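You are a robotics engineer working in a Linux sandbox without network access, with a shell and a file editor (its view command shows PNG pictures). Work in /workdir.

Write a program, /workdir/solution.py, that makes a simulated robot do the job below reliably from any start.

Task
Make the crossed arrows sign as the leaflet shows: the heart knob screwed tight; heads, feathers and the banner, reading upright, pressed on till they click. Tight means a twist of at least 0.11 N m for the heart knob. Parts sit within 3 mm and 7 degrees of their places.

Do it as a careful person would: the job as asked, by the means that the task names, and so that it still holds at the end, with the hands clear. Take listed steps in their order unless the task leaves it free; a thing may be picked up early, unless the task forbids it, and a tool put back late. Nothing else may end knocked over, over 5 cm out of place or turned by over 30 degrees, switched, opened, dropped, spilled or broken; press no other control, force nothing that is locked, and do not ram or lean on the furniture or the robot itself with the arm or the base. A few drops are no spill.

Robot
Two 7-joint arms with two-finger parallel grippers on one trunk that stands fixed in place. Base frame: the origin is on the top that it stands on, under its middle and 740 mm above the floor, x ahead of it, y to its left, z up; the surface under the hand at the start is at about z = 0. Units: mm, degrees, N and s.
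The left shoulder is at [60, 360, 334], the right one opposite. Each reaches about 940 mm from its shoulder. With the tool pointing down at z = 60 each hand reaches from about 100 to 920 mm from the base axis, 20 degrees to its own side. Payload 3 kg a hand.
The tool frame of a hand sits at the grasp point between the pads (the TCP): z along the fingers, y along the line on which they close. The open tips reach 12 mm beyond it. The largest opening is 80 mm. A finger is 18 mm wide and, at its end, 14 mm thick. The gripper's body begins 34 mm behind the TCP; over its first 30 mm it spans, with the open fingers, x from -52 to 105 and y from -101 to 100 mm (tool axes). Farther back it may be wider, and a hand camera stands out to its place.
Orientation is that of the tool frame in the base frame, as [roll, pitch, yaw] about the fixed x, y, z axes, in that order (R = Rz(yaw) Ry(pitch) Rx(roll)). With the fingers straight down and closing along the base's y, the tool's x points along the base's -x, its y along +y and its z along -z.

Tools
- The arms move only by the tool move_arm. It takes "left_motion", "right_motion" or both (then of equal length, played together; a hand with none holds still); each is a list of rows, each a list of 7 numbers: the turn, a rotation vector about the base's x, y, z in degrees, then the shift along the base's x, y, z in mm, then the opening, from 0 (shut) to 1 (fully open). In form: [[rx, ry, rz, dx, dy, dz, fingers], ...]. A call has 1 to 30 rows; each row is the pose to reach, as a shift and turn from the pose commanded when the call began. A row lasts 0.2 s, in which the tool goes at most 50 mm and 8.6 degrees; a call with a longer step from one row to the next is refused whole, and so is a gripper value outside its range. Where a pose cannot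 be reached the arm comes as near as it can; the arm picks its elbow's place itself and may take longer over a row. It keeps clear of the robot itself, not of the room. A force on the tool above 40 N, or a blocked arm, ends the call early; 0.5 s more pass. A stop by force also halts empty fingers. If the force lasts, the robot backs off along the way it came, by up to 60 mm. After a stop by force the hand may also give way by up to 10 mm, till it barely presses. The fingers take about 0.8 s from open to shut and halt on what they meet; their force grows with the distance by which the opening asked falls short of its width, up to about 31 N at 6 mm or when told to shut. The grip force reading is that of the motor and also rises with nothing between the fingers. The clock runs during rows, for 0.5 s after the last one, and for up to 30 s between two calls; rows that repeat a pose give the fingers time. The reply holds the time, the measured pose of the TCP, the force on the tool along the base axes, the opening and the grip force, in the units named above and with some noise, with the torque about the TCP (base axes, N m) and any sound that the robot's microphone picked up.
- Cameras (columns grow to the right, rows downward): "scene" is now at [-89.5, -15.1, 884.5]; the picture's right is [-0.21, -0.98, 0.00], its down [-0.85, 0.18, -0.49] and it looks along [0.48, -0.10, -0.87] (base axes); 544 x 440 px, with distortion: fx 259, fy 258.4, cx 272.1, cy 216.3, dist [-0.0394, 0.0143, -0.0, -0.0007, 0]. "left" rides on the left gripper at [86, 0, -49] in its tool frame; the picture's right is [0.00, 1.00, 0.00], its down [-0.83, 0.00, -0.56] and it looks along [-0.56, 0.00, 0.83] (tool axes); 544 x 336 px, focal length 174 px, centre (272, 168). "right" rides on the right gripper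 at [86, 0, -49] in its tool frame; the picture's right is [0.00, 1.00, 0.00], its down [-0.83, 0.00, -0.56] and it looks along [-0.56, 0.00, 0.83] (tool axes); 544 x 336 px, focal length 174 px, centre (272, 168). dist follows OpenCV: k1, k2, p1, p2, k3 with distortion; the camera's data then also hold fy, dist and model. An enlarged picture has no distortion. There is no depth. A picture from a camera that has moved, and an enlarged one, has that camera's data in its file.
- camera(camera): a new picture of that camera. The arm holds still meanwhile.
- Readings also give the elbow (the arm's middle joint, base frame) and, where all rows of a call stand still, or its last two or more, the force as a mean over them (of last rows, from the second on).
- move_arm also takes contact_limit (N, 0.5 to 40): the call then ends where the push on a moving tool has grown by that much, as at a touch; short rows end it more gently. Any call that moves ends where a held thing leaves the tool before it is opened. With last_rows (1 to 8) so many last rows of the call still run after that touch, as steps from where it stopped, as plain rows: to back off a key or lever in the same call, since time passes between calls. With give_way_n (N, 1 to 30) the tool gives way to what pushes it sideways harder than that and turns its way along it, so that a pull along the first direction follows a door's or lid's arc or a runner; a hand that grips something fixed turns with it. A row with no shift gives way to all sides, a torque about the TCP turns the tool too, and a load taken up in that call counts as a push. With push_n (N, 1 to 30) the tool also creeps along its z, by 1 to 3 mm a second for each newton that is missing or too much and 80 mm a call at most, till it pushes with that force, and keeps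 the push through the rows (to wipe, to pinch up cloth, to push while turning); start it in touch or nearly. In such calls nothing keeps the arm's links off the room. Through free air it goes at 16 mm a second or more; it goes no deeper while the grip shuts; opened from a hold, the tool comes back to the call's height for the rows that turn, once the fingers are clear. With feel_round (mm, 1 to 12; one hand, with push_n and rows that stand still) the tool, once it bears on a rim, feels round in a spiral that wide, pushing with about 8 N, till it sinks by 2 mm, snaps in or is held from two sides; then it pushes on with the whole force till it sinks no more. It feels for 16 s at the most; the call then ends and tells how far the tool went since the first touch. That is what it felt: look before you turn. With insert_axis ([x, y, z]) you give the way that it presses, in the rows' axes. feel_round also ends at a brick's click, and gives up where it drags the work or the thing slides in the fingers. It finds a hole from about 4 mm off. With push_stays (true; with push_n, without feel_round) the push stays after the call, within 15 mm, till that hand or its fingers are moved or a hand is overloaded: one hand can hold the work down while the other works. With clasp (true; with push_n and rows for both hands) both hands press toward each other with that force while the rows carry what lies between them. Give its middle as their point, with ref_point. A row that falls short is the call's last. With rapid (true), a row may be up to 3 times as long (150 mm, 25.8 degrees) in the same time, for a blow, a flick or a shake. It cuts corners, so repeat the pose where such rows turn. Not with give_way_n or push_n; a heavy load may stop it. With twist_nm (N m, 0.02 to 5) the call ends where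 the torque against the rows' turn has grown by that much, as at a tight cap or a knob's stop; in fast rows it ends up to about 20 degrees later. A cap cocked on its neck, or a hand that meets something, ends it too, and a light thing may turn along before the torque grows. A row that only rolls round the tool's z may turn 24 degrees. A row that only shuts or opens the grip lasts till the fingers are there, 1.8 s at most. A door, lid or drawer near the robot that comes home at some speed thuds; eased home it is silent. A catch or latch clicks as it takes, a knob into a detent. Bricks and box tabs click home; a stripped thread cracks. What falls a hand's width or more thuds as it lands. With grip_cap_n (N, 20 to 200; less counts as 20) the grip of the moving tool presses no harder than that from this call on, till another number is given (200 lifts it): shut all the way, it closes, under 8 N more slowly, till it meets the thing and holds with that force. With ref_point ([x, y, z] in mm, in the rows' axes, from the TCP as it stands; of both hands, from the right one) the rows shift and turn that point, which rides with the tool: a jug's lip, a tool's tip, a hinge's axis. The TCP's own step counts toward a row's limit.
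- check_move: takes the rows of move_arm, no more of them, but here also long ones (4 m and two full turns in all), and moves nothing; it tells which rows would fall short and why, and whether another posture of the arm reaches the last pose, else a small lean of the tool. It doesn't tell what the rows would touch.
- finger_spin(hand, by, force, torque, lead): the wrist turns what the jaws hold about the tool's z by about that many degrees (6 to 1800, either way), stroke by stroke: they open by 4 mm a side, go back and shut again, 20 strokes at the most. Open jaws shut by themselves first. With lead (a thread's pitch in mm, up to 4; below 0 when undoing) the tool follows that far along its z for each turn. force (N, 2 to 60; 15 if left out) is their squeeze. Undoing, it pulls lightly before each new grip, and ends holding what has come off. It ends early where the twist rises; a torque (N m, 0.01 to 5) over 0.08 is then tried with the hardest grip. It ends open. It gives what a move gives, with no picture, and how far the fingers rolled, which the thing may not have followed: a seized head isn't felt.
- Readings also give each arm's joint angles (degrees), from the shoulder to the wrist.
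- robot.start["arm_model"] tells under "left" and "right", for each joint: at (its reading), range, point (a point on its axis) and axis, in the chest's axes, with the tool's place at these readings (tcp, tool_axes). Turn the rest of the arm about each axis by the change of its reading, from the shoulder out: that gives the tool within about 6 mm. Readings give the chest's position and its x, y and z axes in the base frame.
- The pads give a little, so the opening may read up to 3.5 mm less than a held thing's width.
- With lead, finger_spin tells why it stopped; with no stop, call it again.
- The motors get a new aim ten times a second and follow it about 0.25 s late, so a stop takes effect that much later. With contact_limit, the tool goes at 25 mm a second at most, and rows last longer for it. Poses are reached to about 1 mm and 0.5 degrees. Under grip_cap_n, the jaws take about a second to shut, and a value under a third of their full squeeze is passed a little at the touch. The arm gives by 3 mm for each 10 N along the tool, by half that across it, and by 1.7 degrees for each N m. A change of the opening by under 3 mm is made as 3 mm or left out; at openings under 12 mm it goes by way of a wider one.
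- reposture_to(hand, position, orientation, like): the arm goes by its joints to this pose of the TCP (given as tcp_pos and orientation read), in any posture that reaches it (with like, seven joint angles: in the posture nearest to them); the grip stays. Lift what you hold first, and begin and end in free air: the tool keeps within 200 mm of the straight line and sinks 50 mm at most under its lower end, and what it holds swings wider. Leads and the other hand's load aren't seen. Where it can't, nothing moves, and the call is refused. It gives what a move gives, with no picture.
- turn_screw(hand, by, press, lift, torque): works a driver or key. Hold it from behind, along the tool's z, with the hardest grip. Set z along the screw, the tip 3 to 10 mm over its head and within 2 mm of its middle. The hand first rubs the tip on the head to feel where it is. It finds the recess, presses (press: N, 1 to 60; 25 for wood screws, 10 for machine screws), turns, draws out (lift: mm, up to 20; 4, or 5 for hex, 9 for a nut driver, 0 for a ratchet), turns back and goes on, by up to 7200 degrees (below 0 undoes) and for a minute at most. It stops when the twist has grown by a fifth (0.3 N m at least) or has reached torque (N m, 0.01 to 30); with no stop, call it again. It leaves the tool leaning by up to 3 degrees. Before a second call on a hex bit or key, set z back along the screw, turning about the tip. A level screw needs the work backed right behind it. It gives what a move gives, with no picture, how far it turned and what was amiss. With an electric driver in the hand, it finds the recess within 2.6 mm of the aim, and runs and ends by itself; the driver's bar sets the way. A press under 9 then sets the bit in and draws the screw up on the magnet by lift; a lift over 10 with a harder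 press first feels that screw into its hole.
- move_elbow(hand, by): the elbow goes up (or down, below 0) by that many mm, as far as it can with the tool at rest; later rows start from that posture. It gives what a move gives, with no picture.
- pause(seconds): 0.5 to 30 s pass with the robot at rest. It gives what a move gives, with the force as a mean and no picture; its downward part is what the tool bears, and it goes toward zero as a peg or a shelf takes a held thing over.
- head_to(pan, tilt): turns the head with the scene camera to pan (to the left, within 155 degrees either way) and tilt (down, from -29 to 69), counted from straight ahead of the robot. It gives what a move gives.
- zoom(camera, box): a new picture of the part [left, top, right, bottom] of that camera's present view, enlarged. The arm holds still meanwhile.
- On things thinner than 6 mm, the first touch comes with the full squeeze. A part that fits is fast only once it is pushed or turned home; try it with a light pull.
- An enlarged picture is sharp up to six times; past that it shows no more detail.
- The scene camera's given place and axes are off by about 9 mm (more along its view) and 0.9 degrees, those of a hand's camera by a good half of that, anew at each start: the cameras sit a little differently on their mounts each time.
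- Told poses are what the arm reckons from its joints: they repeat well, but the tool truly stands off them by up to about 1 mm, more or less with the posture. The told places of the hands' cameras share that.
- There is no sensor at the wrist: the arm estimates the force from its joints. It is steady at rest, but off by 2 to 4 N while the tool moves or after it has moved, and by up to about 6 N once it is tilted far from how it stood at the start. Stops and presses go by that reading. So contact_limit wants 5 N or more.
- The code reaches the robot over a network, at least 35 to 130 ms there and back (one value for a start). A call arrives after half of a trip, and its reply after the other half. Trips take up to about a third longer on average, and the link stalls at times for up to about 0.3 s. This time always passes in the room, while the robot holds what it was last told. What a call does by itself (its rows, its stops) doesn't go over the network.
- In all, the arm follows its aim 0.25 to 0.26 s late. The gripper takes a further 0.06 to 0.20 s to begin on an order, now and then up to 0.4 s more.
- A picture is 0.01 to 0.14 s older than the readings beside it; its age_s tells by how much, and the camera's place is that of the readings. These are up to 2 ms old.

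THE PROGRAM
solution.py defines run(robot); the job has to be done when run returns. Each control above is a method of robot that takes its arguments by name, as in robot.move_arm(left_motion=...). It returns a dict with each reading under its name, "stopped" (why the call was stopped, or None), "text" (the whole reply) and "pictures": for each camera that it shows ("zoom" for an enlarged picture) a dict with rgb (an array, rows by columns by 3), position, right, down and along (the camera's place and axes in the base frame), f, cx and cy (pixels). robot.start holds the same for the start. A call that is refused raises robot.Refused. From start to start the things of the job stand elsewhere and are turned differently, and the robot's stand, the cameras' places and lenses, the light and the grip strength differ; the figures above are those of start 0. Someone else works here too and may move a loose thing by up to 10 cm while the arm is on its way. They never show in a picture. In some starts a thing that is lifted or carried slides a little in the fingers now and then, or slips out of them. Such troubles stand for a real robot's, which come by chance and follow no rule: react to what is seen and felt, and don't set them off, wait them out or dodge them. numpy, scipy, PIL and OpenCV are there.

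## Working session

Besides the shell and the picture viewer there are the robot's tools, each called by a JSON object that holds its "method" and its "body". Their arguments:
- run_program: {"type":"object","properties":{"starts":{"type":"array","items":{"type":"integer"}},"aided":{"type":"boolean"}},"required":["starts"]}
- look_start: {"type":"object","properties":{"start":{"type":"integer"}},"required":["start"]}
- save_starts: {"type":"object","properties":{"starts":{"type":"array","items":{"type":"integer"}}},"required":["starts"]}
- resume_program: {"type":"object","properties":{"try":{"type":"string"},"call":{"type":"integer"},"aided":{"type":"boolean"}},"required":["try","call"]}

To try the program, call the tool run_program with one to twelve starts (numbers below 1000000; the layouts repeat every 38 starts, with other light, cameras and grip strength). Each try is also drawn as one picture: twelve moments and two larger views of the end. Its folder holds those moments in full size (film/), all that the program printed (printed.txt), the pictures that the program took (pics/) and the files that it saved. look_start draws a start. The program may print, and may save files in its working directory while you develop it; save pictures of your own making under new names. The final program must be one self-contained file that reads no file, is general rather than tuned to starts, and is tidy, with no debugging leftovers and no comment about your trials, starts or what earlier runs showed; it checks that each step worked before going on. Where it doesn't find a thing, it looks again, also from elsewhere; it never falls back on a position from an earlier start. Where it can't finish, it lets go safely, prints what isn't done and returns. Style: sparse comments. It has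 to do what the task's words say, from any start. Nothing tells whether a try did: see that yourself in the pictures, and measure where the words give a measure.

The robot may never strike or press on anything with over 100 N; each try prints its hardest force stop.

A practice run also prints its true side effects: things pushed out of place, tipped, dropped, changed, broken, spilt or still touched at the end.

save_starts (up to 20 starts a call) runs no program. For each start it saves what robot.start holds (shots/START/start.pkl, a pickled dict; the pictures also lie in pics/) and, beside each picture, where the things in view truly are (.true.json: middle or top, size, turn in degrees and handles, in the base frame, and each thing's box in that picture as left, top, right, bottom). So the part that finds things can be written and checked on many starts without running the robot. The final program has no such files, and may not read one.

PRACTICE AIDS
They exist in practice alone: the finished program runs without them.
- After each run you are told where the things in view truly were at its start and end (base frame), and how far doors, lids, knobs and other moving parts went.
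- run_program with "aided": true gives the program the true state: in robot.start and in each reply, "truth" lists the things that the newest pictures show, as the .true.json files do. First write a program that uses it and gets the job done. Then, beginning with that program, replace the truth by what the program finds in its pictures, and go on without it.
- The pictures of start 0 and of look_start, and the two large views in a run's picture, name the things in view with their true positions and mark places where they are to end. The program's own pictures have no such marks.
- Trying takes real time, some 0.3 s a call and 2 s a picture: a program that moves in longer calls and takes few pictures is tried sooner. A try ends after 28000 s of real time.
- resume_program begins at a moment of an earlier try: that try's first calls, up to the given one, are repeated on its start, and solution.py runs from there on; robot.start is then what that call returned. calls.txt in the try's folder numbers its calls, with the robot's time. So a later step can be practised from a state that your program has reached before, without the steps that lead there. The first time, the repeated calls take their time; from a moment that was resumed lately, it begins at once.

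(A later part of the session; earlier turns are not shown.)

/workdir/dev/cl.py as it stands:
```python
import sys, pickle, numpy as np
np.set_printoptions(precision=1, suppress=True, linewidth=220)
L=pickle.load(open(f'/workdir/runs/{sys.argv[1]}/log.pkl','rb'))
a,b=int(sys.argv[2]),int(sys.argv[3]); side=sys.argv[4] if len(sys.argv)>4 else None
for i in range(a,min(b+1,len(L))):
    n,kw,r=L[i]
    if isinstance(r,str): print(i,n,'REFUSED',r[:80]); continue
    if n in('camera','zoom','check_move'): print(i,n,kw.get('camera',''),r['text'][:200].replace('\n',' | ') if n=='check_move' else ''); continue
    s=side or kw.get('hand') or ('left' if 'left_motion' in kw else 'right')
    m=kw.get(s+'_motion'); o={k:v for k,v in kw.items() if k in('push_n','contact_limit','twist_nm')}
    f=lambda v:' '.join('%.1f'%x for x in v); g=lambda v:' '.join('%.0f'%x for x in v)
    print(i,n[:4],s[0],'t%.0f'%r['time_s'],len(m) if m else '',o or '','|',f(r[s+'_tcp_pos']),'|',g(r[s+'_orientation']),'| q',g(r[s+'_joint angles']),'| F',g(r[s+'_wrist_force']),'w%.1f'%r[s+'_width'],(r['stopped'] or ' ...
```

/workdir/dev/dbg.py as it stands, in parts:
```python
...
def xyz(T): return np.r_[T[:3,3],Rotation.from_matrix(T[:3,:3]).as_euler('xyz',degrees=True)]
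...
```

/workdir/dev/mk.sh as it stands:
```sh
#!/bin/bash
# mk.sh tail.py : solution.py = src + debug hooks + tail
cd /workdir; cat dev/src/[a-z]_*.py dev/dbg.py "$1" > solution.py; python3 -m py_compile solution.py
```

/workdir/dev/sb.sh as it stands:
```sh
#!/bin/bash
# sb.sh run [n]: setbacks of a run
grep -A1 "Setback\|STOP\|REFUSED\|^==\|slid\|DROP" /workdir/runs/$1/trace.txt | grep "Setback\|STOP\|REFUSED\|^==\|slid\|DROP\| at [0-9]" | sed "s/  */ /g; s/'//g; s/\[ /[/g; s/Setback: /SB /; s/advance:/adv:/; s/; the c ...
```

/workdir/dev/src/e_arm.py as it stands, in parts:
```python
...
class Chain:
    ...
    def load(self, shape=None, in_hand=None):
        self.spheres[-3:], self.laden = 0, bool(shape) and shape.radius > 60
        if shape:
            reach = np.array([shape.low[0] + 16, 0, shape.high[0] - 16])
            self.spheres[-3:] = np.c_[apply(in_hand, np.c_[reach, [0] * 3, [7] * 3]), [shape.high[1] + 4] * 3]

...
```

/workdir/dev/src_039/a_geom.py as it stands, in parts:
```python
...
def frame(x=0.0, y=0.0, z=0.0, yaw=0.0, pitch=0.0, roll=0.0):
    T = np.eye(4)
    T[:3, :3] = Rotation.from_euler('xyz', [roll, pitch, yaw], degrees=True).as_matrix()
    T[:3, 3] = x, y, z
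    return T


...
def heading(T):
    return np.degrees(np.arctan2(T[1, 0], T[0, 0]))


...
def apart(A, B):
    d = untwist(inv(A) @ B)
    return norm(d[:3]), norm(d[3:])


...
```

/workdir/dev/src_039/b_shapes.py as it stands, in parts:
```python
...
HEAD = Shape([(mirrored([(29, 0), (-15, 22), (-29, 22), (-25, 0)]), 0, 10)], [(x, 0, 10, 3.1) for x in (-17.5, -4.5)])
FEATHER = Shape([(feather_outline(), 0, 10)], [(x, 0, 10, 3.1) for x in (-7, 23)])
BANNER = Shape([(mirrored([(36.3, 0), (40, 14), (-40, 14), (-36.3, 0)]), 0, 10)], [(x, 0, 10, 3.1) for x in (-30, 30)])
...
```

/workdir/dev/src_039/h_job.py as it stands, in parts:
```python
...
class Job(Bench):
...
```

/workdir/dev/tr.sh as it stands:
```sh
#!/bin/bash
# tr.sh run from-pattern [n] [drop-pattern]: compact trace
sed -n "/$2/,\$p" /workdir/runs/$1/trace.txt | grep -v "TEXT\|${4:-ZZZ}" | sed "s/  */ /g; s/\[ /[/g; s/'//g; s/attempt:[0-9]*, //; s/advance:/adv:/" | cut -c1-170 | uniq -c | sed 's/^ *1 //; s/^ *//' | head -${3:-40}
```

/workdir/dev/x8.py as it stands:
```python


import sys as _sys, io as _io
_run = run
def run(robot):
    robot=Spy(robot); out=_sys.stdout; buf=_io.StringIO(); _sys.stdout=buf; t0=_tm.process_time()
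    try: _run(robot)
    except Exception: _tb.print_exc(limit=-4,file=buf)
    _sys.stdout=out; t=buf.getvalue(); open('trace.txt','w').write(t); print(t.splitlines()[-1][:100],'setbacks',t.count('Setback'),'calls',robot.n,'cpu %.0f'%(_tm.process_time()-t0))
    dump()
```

{"method": "run_program", "body": {"starts": [203,241]}}

```text
start 203: the program ran to its end; ended at 970 s after 746 calls; force stops 1, the hardest at 40 N; side effects: none; picture: runs/040_start203/film.png
truly, at the start (base frame, mm): round sign middle [360.0, 11.0, 21.0], turned 3.0 degrees; white arrow shaft middle [411.0, 220.0, 12.0], turned 11.0 degrees; brown arrow shaft middle [361.0, -223.0, 12.0], turned 151.0 degrees; white arrow head middle [177.0, 34.0, 5.0], turned 169.0 degrees; white arrow feather middle [111.0, 158.0, 5.0], turned -116.0 degrees; brown arrow head middle [179.0, 286.0, 5.0], turned -70.0 degrees; brown arrow feather middle [344.0, -356.0, 5.0], turned 145.0 degrees; heart knob middle [150.0, -103.0, 13.0], turned -51.0 degrees; word banner middle [467.0, -351.0, 5.0], turned -62.0 degrees; leaflet middle [632.0, -15.0, 133.0], turned -90.0 degrees; light switch rocker middle [734.0, -450.0, 453.0], turned to 7.0 degrees (shut -7.0, open 7.0)
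truly, at the end (base frame, mm): round sign middle [361.0, 11.0, 21.0], turned 1.0 degrees; white arrow shaft middle [361.0, 11.0, 29.0], turned 46.0 degrees; brown arrow shaft middle [361.0, 11.0, 29.0], turned 136.0 degrees; white arrow head middle [427.0, 80.0, 37.0], turned 46.0 degrees; white arrow feather middle [302.0, -51.0, 37.0], turned 46.0 degrees; brown arrow head middle [292.0, 77.0, 37.0], turned 136.0 degrees; brown arrow feather middle [423.0, -48.0, 37.0], turned 136.0 degrees; heart knob middle [361.0, 10.0, 45.0], turned 3.0 degrees; word banner middle [363.0, -81.0, 23.0], turned 1.0 degrees; red short wedge block middle [421.0, 433.0, 9.0], turned -3.0 degrees; pink long wedge block middle [428.0, 506.0, 9.0], turned 4.0 degrees; pink slim slant block middle [283.0, 431.0, 9.0], turned 4.0 degrees; red square block middle [283.0, 504.0, 9.0], turned -178.0 degrees; white square block middle [428.0, 577.0, 9.0], turned -176.0 degrees; teal wide slant block middle [283.0, 577.0, 9.0], turned -176.0 degrees
truly, parts that move: light switch rocker turns from -7 (shut) to 7 (open) degrees: 7 at the start, 7 to 7 on the way, 7 at the end
The sign is finished. setbacks 2 calls 746 cpu 164

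start 241: the program ran to its end; ended at 846 s after 706 calls; force stops 1, the hardest at 50 N; side effects: none; picture: runs/040_start241/film.png
truly, at the start (base frame, mm): round sign middle [360.0, 11.0, 21.0], turned 3.0 degrees; white arrow shaft middle [411.0, 220.0, 12.0], turned 11.0 degrees; brown arrow shaft middle [361.0, -223.0, 12.0], turned 151.0 degrees; white arrow head middle [177.0, 34.0, 5.0], turned 169.0 degrees; white arrow feather middle [111.0, 158.0, 5.0], turned -116.0 degrees; brown arrow head middle [179.0, 286.0, 5.0], turned -70.0 degrees; brown arrow feather middle [344.0, -356.0, 5.0], turned 145.0 degrees; heart knob middle [150.0, -103.0, 13.0], turned -51.0 degrees; word banner middle [467.0, -351.0, 5.0], turned -62.0 degrees; leaflet middle [632.0, -15.0, 133.0], turned -90.0 degrees; light switch rocker middle [734.0, -450.0, 453.0], turned to 7.0 degrees (shut -7.0, open 7.0)
truly, at the end (base frame, mm): round sign middle [356.0, 6.0, 21.0], turned 1.0 degrees; white arrow shaft middle [356.0, 6.0, 29.0], turned 46.0 degrees; brown arrow shaft middle [356.0, 6.0, 29.0], turned 136.0 degrees; white arrow head middle [423.0, 74.0, 37.0], turned 46.0 degrees; white arrow feather middle [297.0, -56.0, 37.0], turned 46.0 degrees; brown arrow head middle [287.0, 72.0, 37.0], turned 136.0 degrees; brown arrow feather middle [418.0, -53.0, 37.0], turned 136.0 degrees; heart knob middle [356.0, 4.0, 45.0], turned 4.0 degrees; word banner middle [358.0, -86.0, 23.0], turned 1.0 degrees; red short wedge block middle [421.0, 433.0, 9.0], turned -3.0 degrees; pink long wedge block middle [428.0, 506.0, 9.0], turned 4.0 degrees; pink slim slant block middle [283.0, 431.0, 9.0], turned 4.0 degrees; red square block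 middle [283.0, 504.0, 9.0], turned -178.0 degrees; white square block middle [428.0, 577.0, 9.0], turned -176.0 degrees; teal wide slant block middle [283.0, 577.0, 9.0], turned -176.0 degrees
truly, parts that move: light switch rocker turns from -7 (shut) to 7 (open) degrees: 7 at the start, 7 to 7 on the way, 7 at the end
The sign is finished. setbacks 3 calls 706 cpu 112
```

```bash
cd /workdir/dev; ./sb.sh 040_start203 30; ./sb.sh 040_start241 30
```

```text
== white shaft call 12
== brown shaft call 64
== heart knob call 103
== white head call 288
== brown head call 331
slid False brown head [192.6 311.6 0. 0. 0. -70.3] [0.5 2.1 0.8]
slid False brown head [202.9 331.4 0. 0. 0. -56.6] [0.1 0.4 0.4]
STOP 431 move_arm stopped in row 1 (left hand): the force on the tool passed its limit at 40 N ; the commanded pose is now the mea
SB the brown head is not held as it should be. at 431 [adv:1992, take:1585, clasp:1606, check_grip:1611]
REFUSED 463 repo [155. 267. 45.] [-44. 57. 68. 163. -62. 85. 41.] 
REFUSED 464 repo [155. 267. 45.] [-40. 48. 67. 164. -57. 78. 37.] 
REFUSED 465 repo [155. 267. 45.] [-35. 41. 66. 165. -52. 71. 33.] 
REFUSED 466 repo [155. 267. 45.] [-28. 30. 62. 166. -44. 63. 27.] 
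REFUSED 467 repo [155. 267. 45.] [-16. 21. 55. 167. -34. 57. 19.] 
REFUSED 468 repo [155. 267. 45.] [-7. 17. 49. 168. -28. 54. 14.] 
SB the left arm cannot move that way. at 468 [adv:1977, nudge:1556, go:849, glide:824, inch:828, follow:845]
slid False brown head [163.1 263.1 0. 0. 0. -60.5] [1.8 1.3 -2. ]
slid False brown head [194.7 285. 0. 0. 0. -43. ] [-1.1 0.9 2.7]
== white feather call 585
== brown feather call 631
== banner call 682


== white shaft call 12
== brown shaft call 66
SB the brown shaft no longer lies as it did. at 76 [adv:1992, take:1580]
== heart knob call 120
== white head call 309
STOP 343 move_arm stopped in row 10 (left hand): the force on the tool passed its limit at 50 N ; the commanded pose is now the me
== brown head call 350
slid False brown head [194.5 310.9 0. 0. 0. -70.5] [-2.2 -2.3 1.1]
slid False brown head [202.8 330.6 0. 0. 0. -56.3] [1.2 -0.1 -0.6]
STOP 438 repo stopped (left hand): the held thing left the tool
SB the left hand did not arrive (stopped (left hand): the held thing left the tool). at 438 [adv:1995, lift:1593, go:853]
== white feather call 546
== brown feather call 589
== banner call 634
STOP 649 move_arm stopped in row 7 (right hand): the held thing left the tool
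SB the right hand did not arrive (stopped in row 7 (right hand): the held thing left the tool). at 649 [adv:1995, lift:1593, go:853]
```

```bash
cd /workdir/dev; python3 cl.py 040_start203 420 434 | cut -c1-200; ./tr.sh 040_start203 "== brown head" 60 "fit\|REFUSED" | cut -c1-140; python3 cl.py 040_start241 340 346 | cut -c1-220
```

```text
420 repo l t563   | 218.2 329.0 50.3 | -180 -45 -147 | q 3 7 -7 169 29 48 1 | F -1 0 1 w66.2  
421 repo l t564   | 211.8 329.5 44.7 | -180 -45 -147 | q 3 8 -7 170 30 47 -0 | F -1 0 2 w66.2  
422 zoom left 
423 repo l t565   | 205.6 331.3 40.3 | -180 -45 -147 | q 3 9 -7 170 30 46 -1 | F -0 -0 2 w66.2  
424 repo l t566   | 206.0 331.3 38.4 | -180 -45 -147 | q 3 10 -6 170 31 45 -2 | F -1 -0 3 w66.2  
425 repo l t566   | 206.2 331.2 33.8 | -180 -45 -147 | q 3 11 -6 170 32 45 -2 | F 0 0 2 w66.2  
426 repo l t567   | 206.1 331.1 30.6 | -180 -45 -147 | q 2 12 -6 169 32 44 -3 | F 0 -0 2 w66.2  
427 repo l t568   | 205.9 331.3 26.9 | -180 -45 -147 | q 6 14 -8 169 34 44 -4 | F 0 -0 2 w66.2  
428 repo l t569   | 206.2 331.4 22.3 | -180 -45 -147 | q 6 15 -8 168 35 43 -5 | F -0 -1 2 w66.2  
429 repo l t570   | 206.1 331.3 19.3 | -180 -45 -147 | q 6 16 -8 168 36 43 -6 | F -1 -0 2 w66.2  
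430 repo l t571   | 206.1 331.3 16.6 | -180 -45 -147 | q 6 16 -7 168 36 43 -6 | F -0 -1 3 w66.2  
431 move l t572 2  | 205.9 331.5 16.8 | 180 -45 -146 | q 6 16 -8 168 36 42 -6 | F -1 0 2 w23.9 stopped in row 1 (left hand): the force on the too 
432 move l t573 2  | 205.9 331.5 16.9 | 180 -45 -146 | q 6 16 -8 168 36 42 -6 | F -1 0 2 w66.9  
433 repo l t574   | 205.2 330.7 22.0 | -180 -45 -147 | q 8 15 -10 168 36 44 -6 | F -1 -0 2 w66.9  
434 repo l t575   | 206.6 331.6 34.0 | -180 -45 -147 | q 12 12 -14 169 34 46 -4 | F -1 0 1 w66.9  
== brown head call 331
saw sign [369.8 10.2 -0.9 -0.2 -0.6 2.2] 0.72 0.59 
saw sign [369.8 10.2 -0.6 -0. -0.5 2.1] 0.69 0.55 
saw sign [369.8 10.3 -0.7 -0.1 -0.5 2.2] 0.69 0.6 
saw sign [369.6 4.9 -0.7 0.1 0.2 1.8] 0.72 0.89 
saw sign [350.5 10.2 -0.3 -0.1 -0.2 1.7] 0.68 0.82 
saw sign [350.4 10.2 -0.4 -0.1 -0.1 1.7] 0.68 0.83 
saw sign [352.1 10.4 0. -0.4 0.3 1.6] 0.68 0.67 
saw sign [352.1 10.3 0.1 -0.3 0.3 1.7] 0.65 0.62 
saw sign [352. 5.3 -0.6 -0. -0.3 1.8] 0.71 0.88 
saw sign [353.4 5.7 -0.5 -0.3 0.5 1.5] 0.69 0.74 
saw sign [351.9 5.4 -0.5 -0. -0.2 1.8] 0.69 0.92 
saw sign [352.2 15.5 -0.3 -0.1 -0. 1.7] 0.71 0.89 
saw sign [366.4 19. -0.7 0.1 0.1 1.8] 0.7 0.82 
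saw sign [366.6 19. -0.8 0.2 0. 1.8] 0.7 0.85 
mount right [0.8 -8.2 -6.2 -0. -0.1 0. ] 0.37
saw brown head [177.5 286.4 0. 0. 0. -70.5] 0.74 1.0 
saw brown head [177.4 285.8 0. 0. 0. -70.3] 0.94 1.0 
slid False brown head [192.6 311.6 0. 0. 0. -70.3] [0.5 2.1 0.8]
saw brown head [187.3 305.9 0. 0. 0. -56.7] 0.92 1.0 
saw brown head [188. 305.1 0. 0. 0. -56.6] 0.75 1.0 
slid False brown head [202.9 331.4 0. 0. 0. -56.6] [0.1 0.4 0.4]
saw brown head [200.9 328.2 0. 0. 0. -56.5] 0.74 1.0 
saw brown head [200.7 328.3 0. 0. 0. -56.6] 0.73 1.0 
STOP 431 move_arm stopped in row 1 (left hand): the force on the tool passed its limit at 40 N (the readings are from after the stop); the c
Setback: the brown head is not held as it should be.
at 431 [adv:1992, take:1585, clasp:1606, check_grip:1611]
saw brown head [178. 289.9 0. 0. 0. -60.4] 0.89 1.0 
saw brown head [178.8 289.3 0. 0. 0. -60.7] 0.74 1.0 
Setback: the left arm cannot move that way.
at 468 [adv:1977, nudge:1556, go:849, glide:824, inch:828, follow:845]
saw brown head [177.7 289.9 0. 0. 0. -60.5] 0.91 1.0 
slid False brown head [163.1 263.1 0. 0. 0. -60.5] [1.8 1.3 -2. ]
saw brown head [169.4 270.3 0. 0. 0. -42.7] 0.88 1.0 
saw brown head [169.4 270.3 0. 0. 0. -43. ] 0.93 1.0 
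slid False brown head [194.7 285. 0. 0. 0. -43. ] [-1.1 0.9 2.7]
saw brown head [188.2 286. 0. 0. 0. -43.1] 0.93 1.0 
saw brown head [187.7 286.1 0. 0. 0. -43. ] 0.91 1.0 
grip brown head right 139 43.5 [-0.5 -0.2 0.4 0.2 -0.2 -0. ] [0.9 -0.1 -1.5] [40. 56. 37. 106. -13. 17. -63.]
saw brown head [282.4 280.1 0. 0. 0. -41.9] 0.92 0.99 
grip brown head right 7 43.5 [-0.6 -0.5 0.1 -0. -0.1 -0.2] [0.3 1.6 -1.3] [26. 78. 63. 86. -74. 65. -32.]
held [0.2 -0.3 -0.5 -0. 0.3 -0.3] 0.98
off [0.1 -0.2 18.8 -0.1 0.2 -0.5]
held [0.1 -0.2 -0.1 0. 0.3 -0.1] 0.98
off [0.4 -0.3 -0. -0.1 0.2 0.1]
short 0.57 [0.6 -0.3 1.9] [0.3 0.3 -0.1 -0.1 -0.2 -0.1] 138.2
SOUND 574 heard snap
push [-4.8 -9.6 30.9] [0.5 0.5 3.5 -0.1 0.1 -0.1]
== white feather call 585
saw white feather [110.5 157.7 0. 0. 0. -116.2] 0.97 1.0 
saw white feather [109.9 157.8 0. 0. 0. -116.2] 0.96 0.99 
grip white feather right 7 43.0 [-0.2 0. -0.1 -0.1 -0.1 -0.1] [0.3 0.2 -0.3] [64. 33. 17. 131. -27. 20. 40.]
held [0.2 -0.2 -0.9 0. 0.1 -0.2] 0.94
off [-0.7 0.5 18.3 0. 0.3 0.3]
held [0.6 0.2 -0.8 0. 0.1 -0.2] 0.97
off [-0.1 0.4 0.1 0.1 0.3 0.1]
short 1.04 [0.7 -1.5 0.4] [0. -0.8 -0.5 0. -0.3 -0.1] 154.2
SOUND 620 heard snap
push [-5.1 -5.3 28.8] [0.8 -0.4 4.6 0. 0.1 -0.1]
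== brown feather call 631
340 check_move  every row is in reach
341 move l t401 3 {'contact_limit': 8} | 410.3 60.9 47.1 | -180 -0 46 | q 39 21 1 143 -3 16 -91 | F -1 2 6 w43.5  
342 check_move  every row is in reach
343 move l t404 10 {'push_n': 30} | 410.6 61.1 36.6 | 180 -0 46 | q 39 22 1 143 -3 14 -91 | F 1 1 2 w43.8 stopped in row 10 (left hand): the force on the to snap
344 move l t405 2  | 410.6 61.1 36.5 | 180 -0 46 | q 39 22 1 143 -3 14 -91 | F 1 0 1 w53.8  
345 check_move  every row is in reach
346 move l t406 5  | 410.8 60.9 58.7 | 180 -0 46 | q 38 19 2 144 -3 18 -91 | F -1 0 -2 w53.8  
```

```bash
cd /workdir/dev; cat > t73.py <<'E'
import glob,re,collections,pickle,numpy as np
S=collections.defaultdict(list)
for d in sorted(glob.glob('/workdir/runs/03[0-9]*')+glob.glob('/workdir/runs/04*')):
    try: L=pickle.load(open(d+'/log.pkl','rb'))
    except Exception: continue
    # every closing of an opened hand near the table
    w={};pos={}
    for k,(n,kw,r) in enumerate(L):
        if not isinstance(r,dict) or 'left_width' not in r: continue
        for h in('left','right'):
            m=kw.get(h+'_motion')
            if n=='move_arm' and m and len(m)==2 and m[0][6]==0 and w[h]>12 and r[h+'_tcp_pos'][2]<30:
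                o=r[h+'_orientation']; tilt=round(-o[1]/5)*5 if abs(o[0])>90 else 99
                lost=''
                for n2,kw2,r2 in L[k+1:k+60]:
                    if not isinstance(r2,dict) or h+'_width' not in r2: continue
                    m2=kw2.get(h+'_motion')
                    if n2=='move_arm' and m2 and m2[0][6]>0: break
                    if r2[h+'_width']<3: lost='lost'; break
                bad='out' if abs(r[h+'_width']-(w[h]-10))>9 else lost
                S[(round(w[h]-10),tilt)].append((bad,d[-8:],k))
            w[h]=r[h+'_width']
for key,v in sorted(S.items()):
    print(key,len(v),[x for x in v if x[0]][:6])
E
python3 t73.py | cut -c1-220; sed -n 1,60p src/b_shapes.py
```

```text
(13, 0) 2 []
(14, 0) 1 []
(15, 0) 63 [('lost', '_start80', 40), ('lost', '7_start1', 57), ('lost', '8_start7', 52)]
(15, 15) 1 []
(16, -10) 3 []
(16, 0) 76 [('lost', '_start66', 86), ('lost', '_start87', 133), ('lost', '8_start3', 50)]
(17, 0) 1 []
(18, 0) 2 []
(19, 0) 2 []
(28, -10) 2 []
(28, 0) 64 [('lost', 'start241', 647)]
(35, -10) 2 []
(35, 0) 6 []
(42, -25) 1 [('out', '_start89', 448)]
(43, -20) 2 []
(43, 0) 53 [('lost', '_start44', 162), ('out', '_start65', 140)]
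(43, 30) 1 []
(44, -25) 2 [('out', '_start51', 478)]
(44, -20) 1 []
(44, -10) 6 []
(44, 0) 161 [('lost', '_start66', 448), ('lost', '_start66', 403), ('lost', '_start58', 511)]
(44, 45) 2 []
(45, 0) 4 []
(46, -25) 1 []
(46, 0) 3 []
(47, 45) 1 []
(49, -25) 1 []
(49, -20) 1 []
(50, 45) 2 []
(54, 45) 1 []
(55, -20) 1 []
(55, 45) 1 []
(56, -25) 1 []
(56, -10) 1 []
(56, 0) 1 []
(56, 45) 4 [('out', 'start203', 431), ('lost', 'start241', 432)]
(68, 0) 2 []
(70, -10) 2 []
# ---------------------------------------------------------------- shapes

class Shape:
    """Upright slabs with holes, tapered pegs and painted lines; gives edge samples and a solid test."""
    CELL = 0.4

    def __init__(self, slabs, holes=(), pegs=(), lines=(), step=1.5):
        self.slabs, self.holes, self.pegs, self.step = slabs, holes, pegs, step
        outline = np.vstack([poly for poly, _, _ in slabs])
        self.low, self.high = outline.min(0) - 2, outline.max(0) + 2
        self.radius = norm(outline, axis=1).max()
        size = np.ceil((self.high - self.low) / self.CELL).astype(int)
        self.top = np.full(size[::-1], -1.0, np.float32)
        self.bottom = np.full(size[::-1], 99.0, np.float32)
        for poly, z0, z1 in slabs:
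            mask = np.zeros(size[::-1], np.uint8)
            cv2.fillPoly(mask, [np.int32(((poly - self.low) / self.CELL - 0.5) * 16)], 1, shift=4)
            self.top[mask > 0] = np.maximum(self.top[mask > 0], z1)
            self.bottom[mask > 0] = np.minimum(self.bottom[mask > 0], z0)
        y, x = (np.indices(self.top.shape) + 0.5) * self.CELL + self.low[::-1, None, None]
        for px, py, _, z1, r, tip, taper in pegs:
            d = np.hypot(x - px, y - py)
            self.top = np.where(d < r + 0.2, z1 - taper * np.clip((d - tip) / (r - tip), 0, 1), self.top)
        self.top, self.bottom = ndimage.minimum_filter(self.top, 3), ndimage.maximum_filter(self.bottom, 3)
        self.height = float(self.top.max())
        segments = []
        for poly, z0, z1 in slabs:
            for a, b, c in zip(np.roll(poly, 1, 0), poly, np.roll(poly, -1, 0)):
                segments += [((*b, z), (*c, z)) for z in (z0, z1)]
                if unit(b - a) @ unit(c - b) < 0.6:
                    segments.append(((*b, z0), (*b, z1)))
        rings = list(holes)
        for px, py, z0, z1, r, tip, _ in pegs:
            rings += [(px, py, z0, r), (px, py, z1, tip)]
        self.points, self.tangents = self.sample([*segments, *lines])
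        self.slab_edges = len(self.sample(segments)[0])
        for px, py, z, r in rings:
            ring = np.c_[arc(0, 0, 1, n=int(6 + 5 * r)), np.zeros(int(6 + 5 * r))]
            self.points = np.vstack([self.points, ring * r + (px, py, z)])
            self.tangents = np.vstack([self.tangents, np.cross([0, 0, 1], ring)])
        self.corners = np.vstack([np.c_[poly, np.full(len(poly), z)] for poly, *zs in slabs for z in zs])

    def sample(self, segments, step=None):
        points, tangents = [], []
        for a, b in np.array(segments, float):
            n = max(1, round(norm(b - a) / (step or self.step)))
            points.append(a + np.outer((np.arange(n) + 0.5) / n, b - a))
            tangents.append(np.tile(unit(b - a), (n, 1)))
        return np.vstack(points), np.vstack(tangents)

    def edges(self, eye):
        """Edge samples as seen from eye (own frame), with the flanks of the pegs."""
        flanks = []
        for px, py, z0, z1, r, tip, taper in self.pegs:
            toward = np.r_[eye[:2] - (px, py), 0]
            if norm(toward) > 0.4 * abs(eye[2] - z1):
                for side in np.outer([1, -1], np.cross([0, 0, 1], unit(toward))):
                    flanks.append((side * r + (px, py, z0), side * r + (px, py, z1 - taper)))
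        if not flanks:
            return self.points, self.tangents
```

```bash
cd /workdir; cat > dev/x13.py <<'E'

_plan, _forced = Job.plan, set()
def _p(self, part, seats):
    if part.shape in (HEAD, FEATHER, BANNER) and part.name not in _forced:
        if getattr(self, 'slid', None) is part or part.doubts['nudges'] > 3: _forced.add(part.name)
        else: return None
    return _plan(self, part, seats)
Job.plan = _p
_nudges = Job.nudges
Job.nudges = lambda self, part, drag: _nudges(self, part, True) if drag else []
_nudge = Job.nudge
def _n(self, part):
    before = part.pose
    _nudge(self, part)
    print('   NUDGED', part.name, xyz(frame(*-before[:2, 3]) @ part.pose)[:2], round(heading(inv(before) @ part.pose)))
    if apart(before, part.pose)[0] > 8: self.slid = part
Job.nudge = _n
E
cat dev/x8.py >> dev/x13.py; dev/mk.sh dev/x13.py
```

```text
(no output)
```

{"method": "run_program", "body": {"starts": [279,76]}}

```text
start 279: the program ran to its end; ended at 706 s after 375 calls; force stops 0; side effects: none; picture: runs/041_start279/film.png
truly, at the start (base frame, mm): round sign middle [360.0, 11.0, 21.0], turned 3.0 degrees; white arrow shaft middle [411.0, 220.0, 12.0], turned 11.0 degrees; brown arrow shaft middle [361.0, -223.0, 12.0], turned 151.0 degrees; white arrow head middle [177.0, 34.0, 5.0], turned 169.0 degrees; white arrow feather middle [111.0, 158.0, 5.0], turned -116.0 degrees; brown arrow head middle [179.0, 286.0, 5.0], turned -70.0 degrees; brown arrow feather middle [344.0, -356.0, 5.0], turned 145.0 degrees; heart knob middle [150.0, -103.0, 13.0], turned -51.0 degrees; word banner middle [467.0, -351.0, 5.0], turned -62.0 degrees; light switch rocker middle [734.0, -450.0, 453.0], turned to 7.0 degrees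 (shut -7.0, open 7.0); leaflet middle [632.0, -15.0, 133.0], turned -90.0 degrees
truly, at the end (base frame, mm): round sign middle [360.0, 12.0, 21.0], turned 3.0 degrees; white arrow shaft middle [404.0, 562.0, 8.0], turned 2.0 degrees; brown arrow shaft middle [361.0, -223.0, 12.0], turned 151.0 degrees; white arrow head middle [177.0, 34.0, 5.0], turned 169.0 degrees; white arrow feather middle [111.0, 158.0, 5.0], turned -116.0 degrees; brown arrow head middle [179.0, 286.0, 5.0], turned -70.0 degrees; brown arrow feather middle [344.0, -356.0, 5.0], turned 145.0 degrees; heart knob middle [150.0, -103.0, 13.0], turned -51.0 degrees; word banner middle [467.0, -351.0, 5.0], turned -62.0 degrees; red short wedge block middle [421.0, 433.0, 9.0], turned -3.0 degrees; pink long wedge block middle [428.0, 507.0, 9.0], turned 3.0 degrees; pink slim slant block middle [283.0, 431.0, 9.0], turned 4.0 degrees; red square block middle [283.0, 504.0, 9.0], turned -178.0 degrees; white square block middle [429.0, 583.0, 9.0], turned -177.0 degrees; teal wide slant block middle [283.0, 577.0, 9.0], turned -176.0 degrees
truly, parts that move: light switch rocker turns from -7 (shut) to 7 (open) degrees: 7 at the start, 7 to 7 on the way, 7 at the end
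Not done: white shaft, brown shaft, heart knob, white head, brown head, white feather, brown feather setbacks 13 calls 375 cpu 398

start 76: the program ran to its end; ended at 1563 s after 972 calls; force stops 1, the hardest at 40 N; side effects: none; picture: runs/041_start76/film.png
truly, at the start (base frame, mm): round sign middle [332.0, -38.0, 21.0], turned -87.0 degrees; white arrow shaft middle [290.0, 140.0, 12.0], turned -166.0 degrees; brown arrow shaft middle [332.0, -218.0, 12.0], turned 2.0 degrees; white arrow head middle [196.0, -312.0, 5.0], turned -54.0 degrees; white arrow feather middle [543.0, 300.0, 5.0], turned -99.0 degrees; brown arrow head middle [256.0, 288.0, 5.0], turned 144.0 degrees; brown arrow feather middle [325.0, -429.0, 5.0], turned 17.0 degrees; heart knob middle [628.0, -403.0, 13.0], turned -134.0 degrees; word banner middle [343.0, -339.0, 5.0], turned 26.0 degrees; leaflet middle [628.0, -63.0, 133.0], turned -90.0 degrees; light switch rocker middle [734.0, -500.0, 453.0], turned to 7.0 degrees (shut -7.0, open 7.0)
truly, at the end (base frame, mm): round sign middle [331.0, -40.0, 21.0], turned -88.0 degrees; white arrow shaft middle [330.0, -40.0, 29.0], turned -43.0 degrees; brown arrow shaft middle [331.0, -40.0, 29.0], turned 47.0 degrees; white arrow head middle [400.0, -105.0, 37.0], turned -43.0 degrees; white arrow feather middle [268.0, 18.0, 37.0], turned -42.0 degrees; brown arrow head middle [396.0, 30.0, 37.0], turned 47.0 degrees; brown arrow feather middle [273.0, -102.0, 37.0], turned 47.0 degrees; heart knob middle [329.0, -40.0, 45.0], turned -87.0 degrees; word banner middle [239.0, -44.0, 23.0], turned -88.0 degrees; pink long wedge block middle [428.0, 456.0, 9.0], turned 4.0 degrees; red short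 wedge block middle [421.0, 383.0, 9.0], turned -3.0 degrees; white square block middle [428.0, 527.0, 9.0], turned -176.0 degrees; red square block middle [283.0, 454.0, 9.0], turned -178.0 degrees; pink slim slant block middle [283.0, 381.0, 9.0], turned 4.0 degrees; teal wide slant block middle [283.0, 527.0, 9.0], turned -176.0 degrees
truly, parts that move: light switch rocker turns from -7 (shut) to 7 (open) degrees: 7 at the start, 7 to 7 on the way, 7 at the end
The sign is finished. setbacks 0 calls 972 cpu 675
```

```bash
cd /workdir/dev; ./tr.sh 041_start279 "== white shaft" 60 | cut -c1-170; grep "slid\|NUDGED\|STOP" ../runs/041_start76/trace.txt | cut -c1-150
```

```text
== white shaft call 12
saw sign [354.1 10.3 -3.9 -0.1 0.2 2.9] 0.99 0.93 
saw sign [366.6 13.9 -3.7 -0. -0.2 2.9] 0.99 0.91 
saw sign [362.3 5.8 -3.5 -0.1 -0. 3. ] 0.99 0.91 
mount left [-3.8 -0.9 -5.4 0.1 -0.2 0.1] 0.35
saw white shaft [410.5 220.2 0. 0. 0. 11.4] 0.86 0.95 
fit white shaft [-0.1 -0.1 0.3 -0. 0. -0. ] 0.9
grip white shaft left 14 15.4 [-0.2 0. -0.1 -0. 0. -0. ] [-0.7 0.3 0.6] [20. 22. 0. 154. 0. 5. 32.]
fit sign [-0.2 -0.2 -0.5 0. -0.1 -0.1] 0.91
held [-0. 0.1 -0.3 -0. -0. 0.1] 0.93
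fit sign [-0.1 0. -0.4 0. -0.1 0. ] 0.88
off [0.6 0.3 18.7 0.1 -0. 0. ]
held [-0.2 -0.2 -0.1 -0. -0. 0.2] 0.91
fit sign [0. -0.3 -0.4 0. -0.1 0. ] 0.74
off [0.8 -0.2 0.1 0.1 -0.1 -0. ]
short 14.32 [-1. -0.9 2.2] [-0.5 -0.4 -13.8 -0.1 -0.1 0. ] 144.0
fit sign [0.1 0. -0.4 -0. -0.1 -0. ] 0.95
held [-0. 0. -0.1 -0.1 0.1 0.1] 0.91
fit sign [-0. 0. -0.2 -0. -0.1 0. ] 0.89
off [0.4 0.6 19. 0. 0.1 0. ]
held [-0.1 -0.1 0. -0.1 0.1 0.1] 0.92
fit sign [0. 0. -0.2 -0. -0.1 0. ] 0.74
off [0.4 -0.1 0.2 0. 0.1 -0. ]
short 14.47 [-2.2 -1. 3.1] [-0.5 0. -14. -0. 0.2 0. ] 144.0
fit sign [0. -0.1 -0.6 0. -0.1 -0. ] 0.95
held [-0.2 -0.3 -0.3 -0.1 0.2 0.1] 0.88
fit sign [-0.1 0. -0.5 -0. -0.1 0. ] 0.94
off [0.7 0.1 18.6 -0. 0.2 -0. ]
held [-0.2 -0. 0. -0.1 0.1 0.1] 0.91
fit sign [0.1 0. -0.3 0. -0.1 0. ] 0.78
off [0.4 -0. 0.7 -0. 0.1 -0. ]
short 14.46 [-0.3 -1.3 2.3] [-0.7 -0. -14. 0. 0.2 0. ] 144.0
Setback: the white shaft does not go on.
at 101 [adv:1998, attach:1719]
REFUSED 105 reposture_to [214. 175. 135.] [-44. -15. 84. 156. -148. -30. -121.] it found no way there; nothing moved
REFUSED 106 reposture_to [214. 175. 135.] [-44. -20. 82. 157. -140. -32. -130.] it found no way there; nothing moved
REFUSED 107 reposture_to [214. 175. 135.] [-43. -11. 86. 155. -156. -28. -112.] it found no way there; nothing moved
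REFUSED 108 reposture_to [214. 175. 135.] [136. 15. -96. 156. -148. -30. -121.] it found no way there; nothing moved
REFUSED 109 reposture_to [238. 45. 116.] [70. 8. -29. 154. -107. -16. -72.] it found no way there; nothing moved
saw white shaft [545.2 -42.9 0. 0. 0. -89.8] 0.54 0.26 
saw white shaft [341. -62.3 0. 0. 0. -134.6] 0.48 0.3 
saw white shaft [545.5 -129.3 0. 0. 0. 90.1] 0.48 0.25 
fit sign [0.8 0.9 -0.3 0. -0. 0. ] 0.86
aslant white shaft False 0.7
3  aslant white shaft [14.4 -27.1 18.5 0.9 -0. -134.5] 0.8
3  aslant white shaft [14.4 -27.1 18.7 1.2 0.1 -134.5] 0.83
saw white shaft [545.2 -129.4 0. 0. 0. 90.2] 0.5 0.18 
saw white shaft [347.7 -54.4 0. 0. 0. -136.6] 0.45 0.16 
fit sign [-0.5 -0. -0.7 -0.1 0. -0. ] 0.89
2  aslant white shaft [14.3 -26.5 19.3 -2.2 0.3 -134.5] 0.88
6  aslant white shaft [14.2 -26.6 19. -2.3 0.1 -134.5] 0.91
fit white shaft [-0.3 -0. -0. -0. 0. 0. ] 0.85
grip white shaft left 14 14.7 [0.2 0.2 -0.8 -0.2 0.2 -0.2] [0.9 -2. 1.5] [52. 25. 0. 137. -1. 18. -79.]
REFUSED 167 reposture_to [267. 185. 86.] [-77. 27. 94. 172. -71. 28. -45.] it found no way there; nothing moved
REFUSED 170 reposture_to [306. 149. 86.] [-60. 31. 83. 163. -69. 33. -44.] it found no way there; nothing moved
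REFUSED 171 reposture_to [313. 145. 87.] [-56. 23. 82. 163. -60. 27. -50.] it found no way there; nothing moved
REFUSED 173 reposture_to [290. 165. 86.] [-67. 24. 88. 167. -66. 27. -47.] it found no way there; nothing moved
REFUSED 175 reposture_to [291. 166. 86.] [-67. 25. 88. 167. -66. 28. -47.] it found no way there; nothing moved
REFUSED 177 reposture_to [291. 166. 86.] [-67. 25. 88. 167. -66. 28. -47.] it found no way there; nothing moved
REFUSED 183 reposture_to [267. 185. 141.] [113. 13. -81. 149. -155. -31. 59.] it found no way there; nothing moved
   slid True white head [ 212.  -287.     0.     0.     0.   -54.2] [ 0.8 -1.1  0.4]
   NUDGED white head [4.3 3.7] 3
   slid True white head [ 225.8 -294.     0.     0.     0.   -51.6] [ 1.8  0.  -0.2]
   NUDGED white head [0.1 2.7] 0
   slid True white head [ 227.  -308.3    0.     0.     0.   -52.1] [-3.6 -1.3  9.9]
   NUDGED white head [16.2  1. ] 1
   slid True brown head [260.8 276.7   0.    0.    0.  143.9] [ 0.1 -1.3  1.1]
   NUDGED brown head [ 1.6 -3.1] 0
   slid True brown head [257.5 257.3   0.    0.    0.  144. ] [1.2 1.4 7.2]
   NUDGED brown head [  0.2 -15.6] 0
   slid True white feather [534.9 286.6   0.    0.    0.  -98.6] [0.  2.  0.2]
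   NUDGED white feather [-1.2 -2.5] 0
   slid True white feather [541.4 291.6   0.    0.    0.  -98.7] [-0.3  0.3 -0.8]
   NUDGED white feather [ 0.2 -1.5] 0
   slid True white feather [532.5 289.9   0.    0.    0.  -98.7] [0.2 0.6 0.9]
   NUDGED white feather [-1.4 -0.9] 0
   slid True white feather [555.  268.    0.    0.    0.  -98.7] [0.8 0.9 0.9]
   NUDGED white feather [26.  16.3] -45
   slid True brown feather [ 327.  -429.9    0.     0.     0.    17. ] [-0.1  0.2  6.3]
   NUDGED brown feather [ 0.8 -0.2] 0
   slid True brown feather [ 327.6 -431.5    0.     0.     0.    16.9] [ 2.  -1.1  4. ]
   NUDGED brown feather [-0.5 -0.8] 0
   slid True brown feather [ 330.6 -426.6    0.     0.     0.    16.9] [ 0.  -0.7  5.2]
   NUDGED brown feather [2.2 0.8] 0
   slid True brown feather [ 340.4 -404.5    0.     0.     0.    17. ] [-3.4  0.   4.1]
   NUDGED brown feather [2.2 4.2] -2
   slid True banner [ 351.6 -336.4    0.     0.     0.    26.5] [ 0.1  1.1 -1.1]
   NUDGED banner [ 2.8 -0. ] 0
   slid True banner [ 359.2 -315.7    0.     0.     0.    26.6] [-1.5 -1.2  8.2]
   NUDGED banner [5.6 7.2] 0
```

View /workdir/runs/041_start279/film.png

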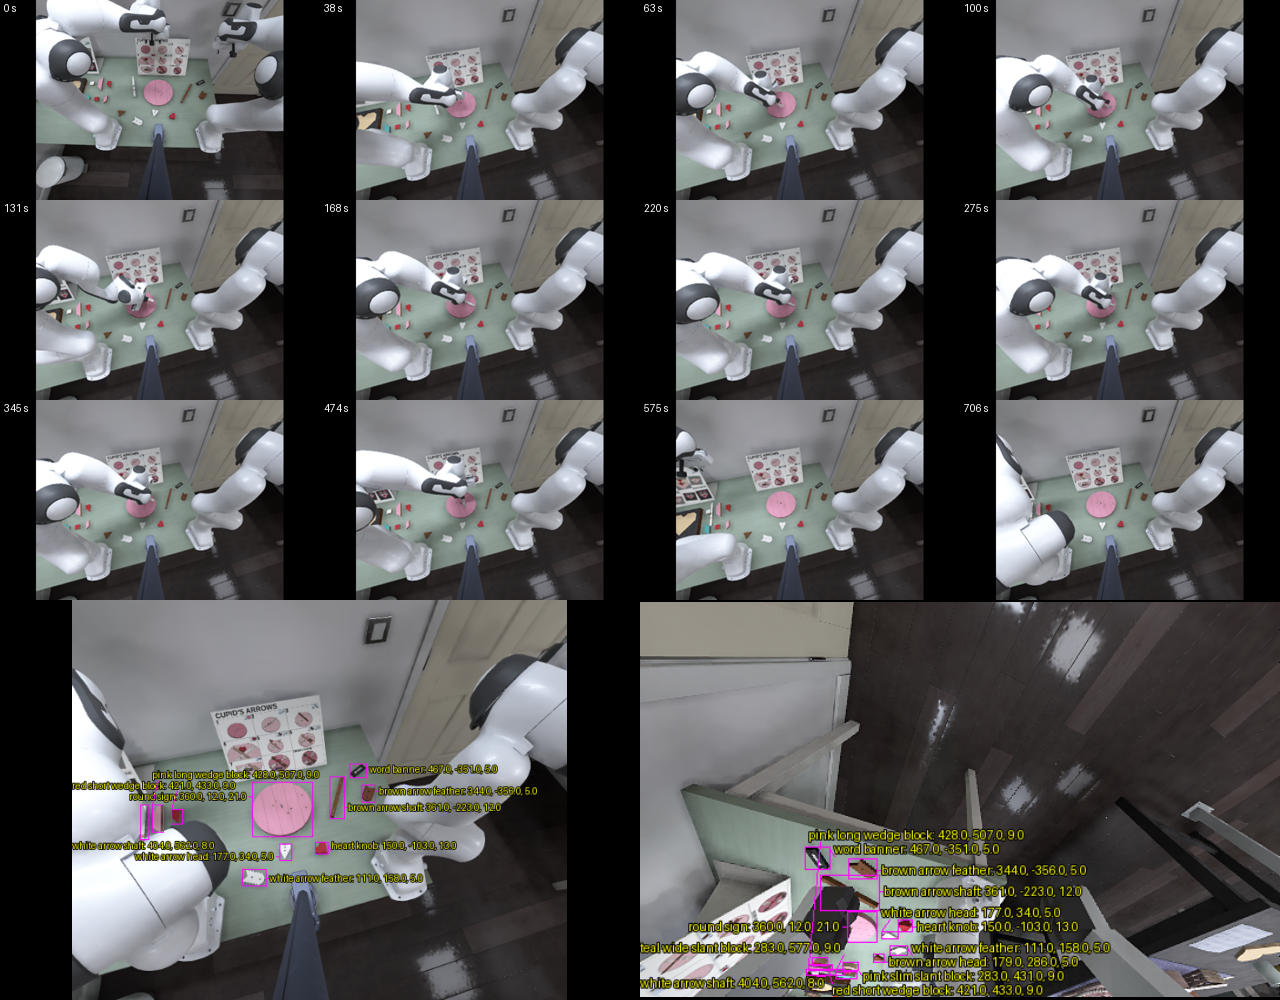

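```bash
cd /workdir/dev; ./sb.sh 041_start279 70 | grep -v REFUSED | cut -c1-190; sed -n 60,121p src/b_shapes.py; python3 cl.py 041_start279 52 66 | cut -c1-170
```

```text
== white shaft call 12
SB the white shaft does not go on. at 101 [adv:1998, attach:1719]
SB the left arm found no way. at 187 [adv:2001, lay:1646, carry:995, travel:970]
SB the left arm cannot move that way. at 210 [recover:2013, lower:890, glide:824, inch:828, follow:845]
STOP 298 repo stopped (left hand): the held thing left the tool
SB the left arm was stopped (stopped (left hand): the held thing left the tool). at 298 [adv:1989, search:1291, use:1255, park:1019, travel:965, swing:948, swing:951]
SB the white shaft is out of reach. at 314 [adv:1977, _n:2140, nudge:1567]
SB the white shaft is out of reach. at 322 [adv:1977, _n:2140, nudge:1567]
SB the white shaft is out of reach. at 330 [adv:1977, _n:2140, nudge:1567]
SB the white shaft is out of reach. at 338 [adv:1977, _n:2140, nudge:1567]
SB the white shaft is out of reach. at 344 [adv:1977, _n:2140, nudge:1567]
SB the white shaft is out of reach. at 352 [adv:1977, _n:2140, nudge:1567]
SB the white shaft is out of reach. at 358 [adv:1977, _n:2140, nudge:1567]
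SB the white shaft is out of reach. at 366 [adv:1977, _n:2140, nudge:1567]
SB the white shaft is out of reach. at 374 [adv:1977, _n:2140, nudge:1567]

            return self.points, self.tangents
        points, tangents = self.sample(flanks, 0.8)
        return np.vstack([self.points, points]), np.vstack([self.tangents, tangents])

    def cells(self, points):
        cell = np.floor((points[..., :2] - self.low) / self.CELL).astype(int)
        return cell[..., 1].clip(0, self.top.shape[0] - 1), cell[..., 0].clip(0, self.top.shape[1] - 1)

    def height_at(self, points):
        return self.top[self.cells(points)]

    def surface(self, cell):
        points = lattice(self.low, self.high, cell).reshape(-1, 3)
        points[:, 2] = self.height_at(points)
        return points[points[:, 2] > 0]

    def contains(self, points):
        cells = self.cells(points)
        return (points[..., 2] < self.top[cells] - 0.25) & (points[..., 2] > self.bottom[cells] + 0.25)


def feather_outline():
    notches = [(x - 10.5 * k, y) for k in range(5) for x, y in ((19.3, 22), (20.9, 18.3), (17.5, 18.3), (13.5, 22))]
    return mirrored([(38, 8), (24, 22), *notches, (-38, 22), (-24, 0)])


def heart_outline(x=11.57, y=7.43, r=13.43, tip=-24.08):
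    start = np.degrees(np.arctan2(tip - y, -x) + np.arccos(r / np.hypot(x, y - tip)))
    lobe = arc(x, y, r, start, np.degrees(np.arccos(-x / r)), 24)
    return np.vstack([[(0, tip)], lobe, lobe[-2::-1] * (-1, 1)])


def shaft_shape(lap_low, lap_high, side=0):
    """A shaft upright, or fallen over with its pegs toward this side."""
    blocks = [(-100, -8.45, 0, 14), (8.45, 100, 0, 14), (-8.45, 8.45, lap_low, lap_high)]
    pegs, half, top = (-92, -62, 78, 91), 7 if side else 7.9, 15.8 if side else 14
    stripes = [((x, -half, top), (x, half, top)) for x in (-43.9, -40.25, -36.9, -33.25)]
    if side:
        slabs = [(box(x0, x1, side * (z0 - 7), side * (z1 - 7)), 0, top) for x0, x1, z0, z1 in blocks]
        return Shape(slabs + [(box(x - 2.3, x + 2.3, side * 7, side * 15.5), 6.6, 9.2) for x in pegs], lines=stripes)
    slabs = [(box(x0, x1, -half, half), z0, z1) for x0, x1, z0, z1 in blocks]
    return Shape(slabs, [(0, 0, lap_high, 3.55)], [(x, 0, 14, 23.2, 2.5, 1, 2.5) for x in pegs], stripes)


def sign_shape():
    guides = apply(frame(yaw=45), [(x, y, 0) for x in (-36, 36) for y in (-11.6, 11.6)])
    pegs = [(x, y, 18, 27, 3, 1.2, 2.5) for x, y, _ in guides]
    pegs += [(x, -92, 18, 27, 2.5, 1, 2.5) for x in (-30, 30)] + [(0, 0, 18, 41, 3, 2.25, 1)]
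    planks = [((-w, y + d, 18), (w, y + d, 18))
              for y, w in ((-70.5, 92), (-23.5, 112), (23.5, 112), (70.5, 92)) for d in (-0.66, 0.66)]
    return Shape([(arc(0, 0, 120, n=180), 0, 15.6), (arc(0, 0, 118.7, n=180), 15.6, 18)], (), pegs, planks, 4)


SIGN = sign_shape()
SHAFTS = shaft_shape(0, 7), shaft_shape(7, 14)
FALLEN = {shape: {side: shaft_shape(*lap, side) for side in (1, -1)} for shape, lap in zip(SHAFTS, ((0, 7), (7, 14)))}
HEAD = Shape([(mirrored([(29, 0), (-15, 22), (-29, 22), (-25, 0)]), 0, 10)], [(x, 0, 10, 3.1) for x in (-17.5, -4.5)])
FEATHER = Shape([(feather_outline(), 0, 10)], [(x, 0, 10, 3.1) for x in (-7, 23)])
BANNER = Shape([(mirrored([(36.3, 0), (40, 14), (-40, 14), (-36.3, 0)]), 0, 10)], [(x, 0, 10, 3.1) for x in (-30, 30)])
KNOB = Shape([(heart_outline(), 12, 26), (arc(0, 0, 12, n=40), 0, 12)])


52 move l t71 16 {'contact_limit': 8} | 374.1 26.9 46.3 | 180 0 -132 | q 46 20 0 144 -1 16 95 | F -0 -2 2 w15.4  
53 move l t73 16 {'contact_limit': 8} | 374.2 26.8 45.9 | 180 0 -132 | q 46 20 1 144 -0 16 95 | F -0 -2 2 w15.4 stopped in row 5 (left hand): the force on the too 
54 check_move  every row is in reach
55 move l t74 16 {'contact_limit': 8} | 374.3 26.9 45.9 | 180 0 -132 | q 46 20 0 144 -0 16 95 | F -1 -1 2 w15.4 stopped in row 5 (left hand): the force on the too 
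56 check_move  every row is in reach
57 move l t76 5  | 373.9 27.3 61.4 | 180 0 -132 | q 46 18 1 145 -0 18 95 | F -1 -0 1 w15.4  
58 check_move  every row is in reach
59 move l t78 4  | 373.5 27.4 80.2 | 180 0 -132 | q 46 14 1 145 -0 20 95 | F 0 0 3 w15.4  
60 check_move  every row is in reach
61 check_move  every row is in reach
62 move l t78 1  | 373.6 27.2 80.1 | 180 0 -132 | q 46 15 1 145 -0 20 95 | F 0 0 3 w15.4  
63 camera left 
64 camera left 
65 zoom left 
66 check_move  every row is in reach
```

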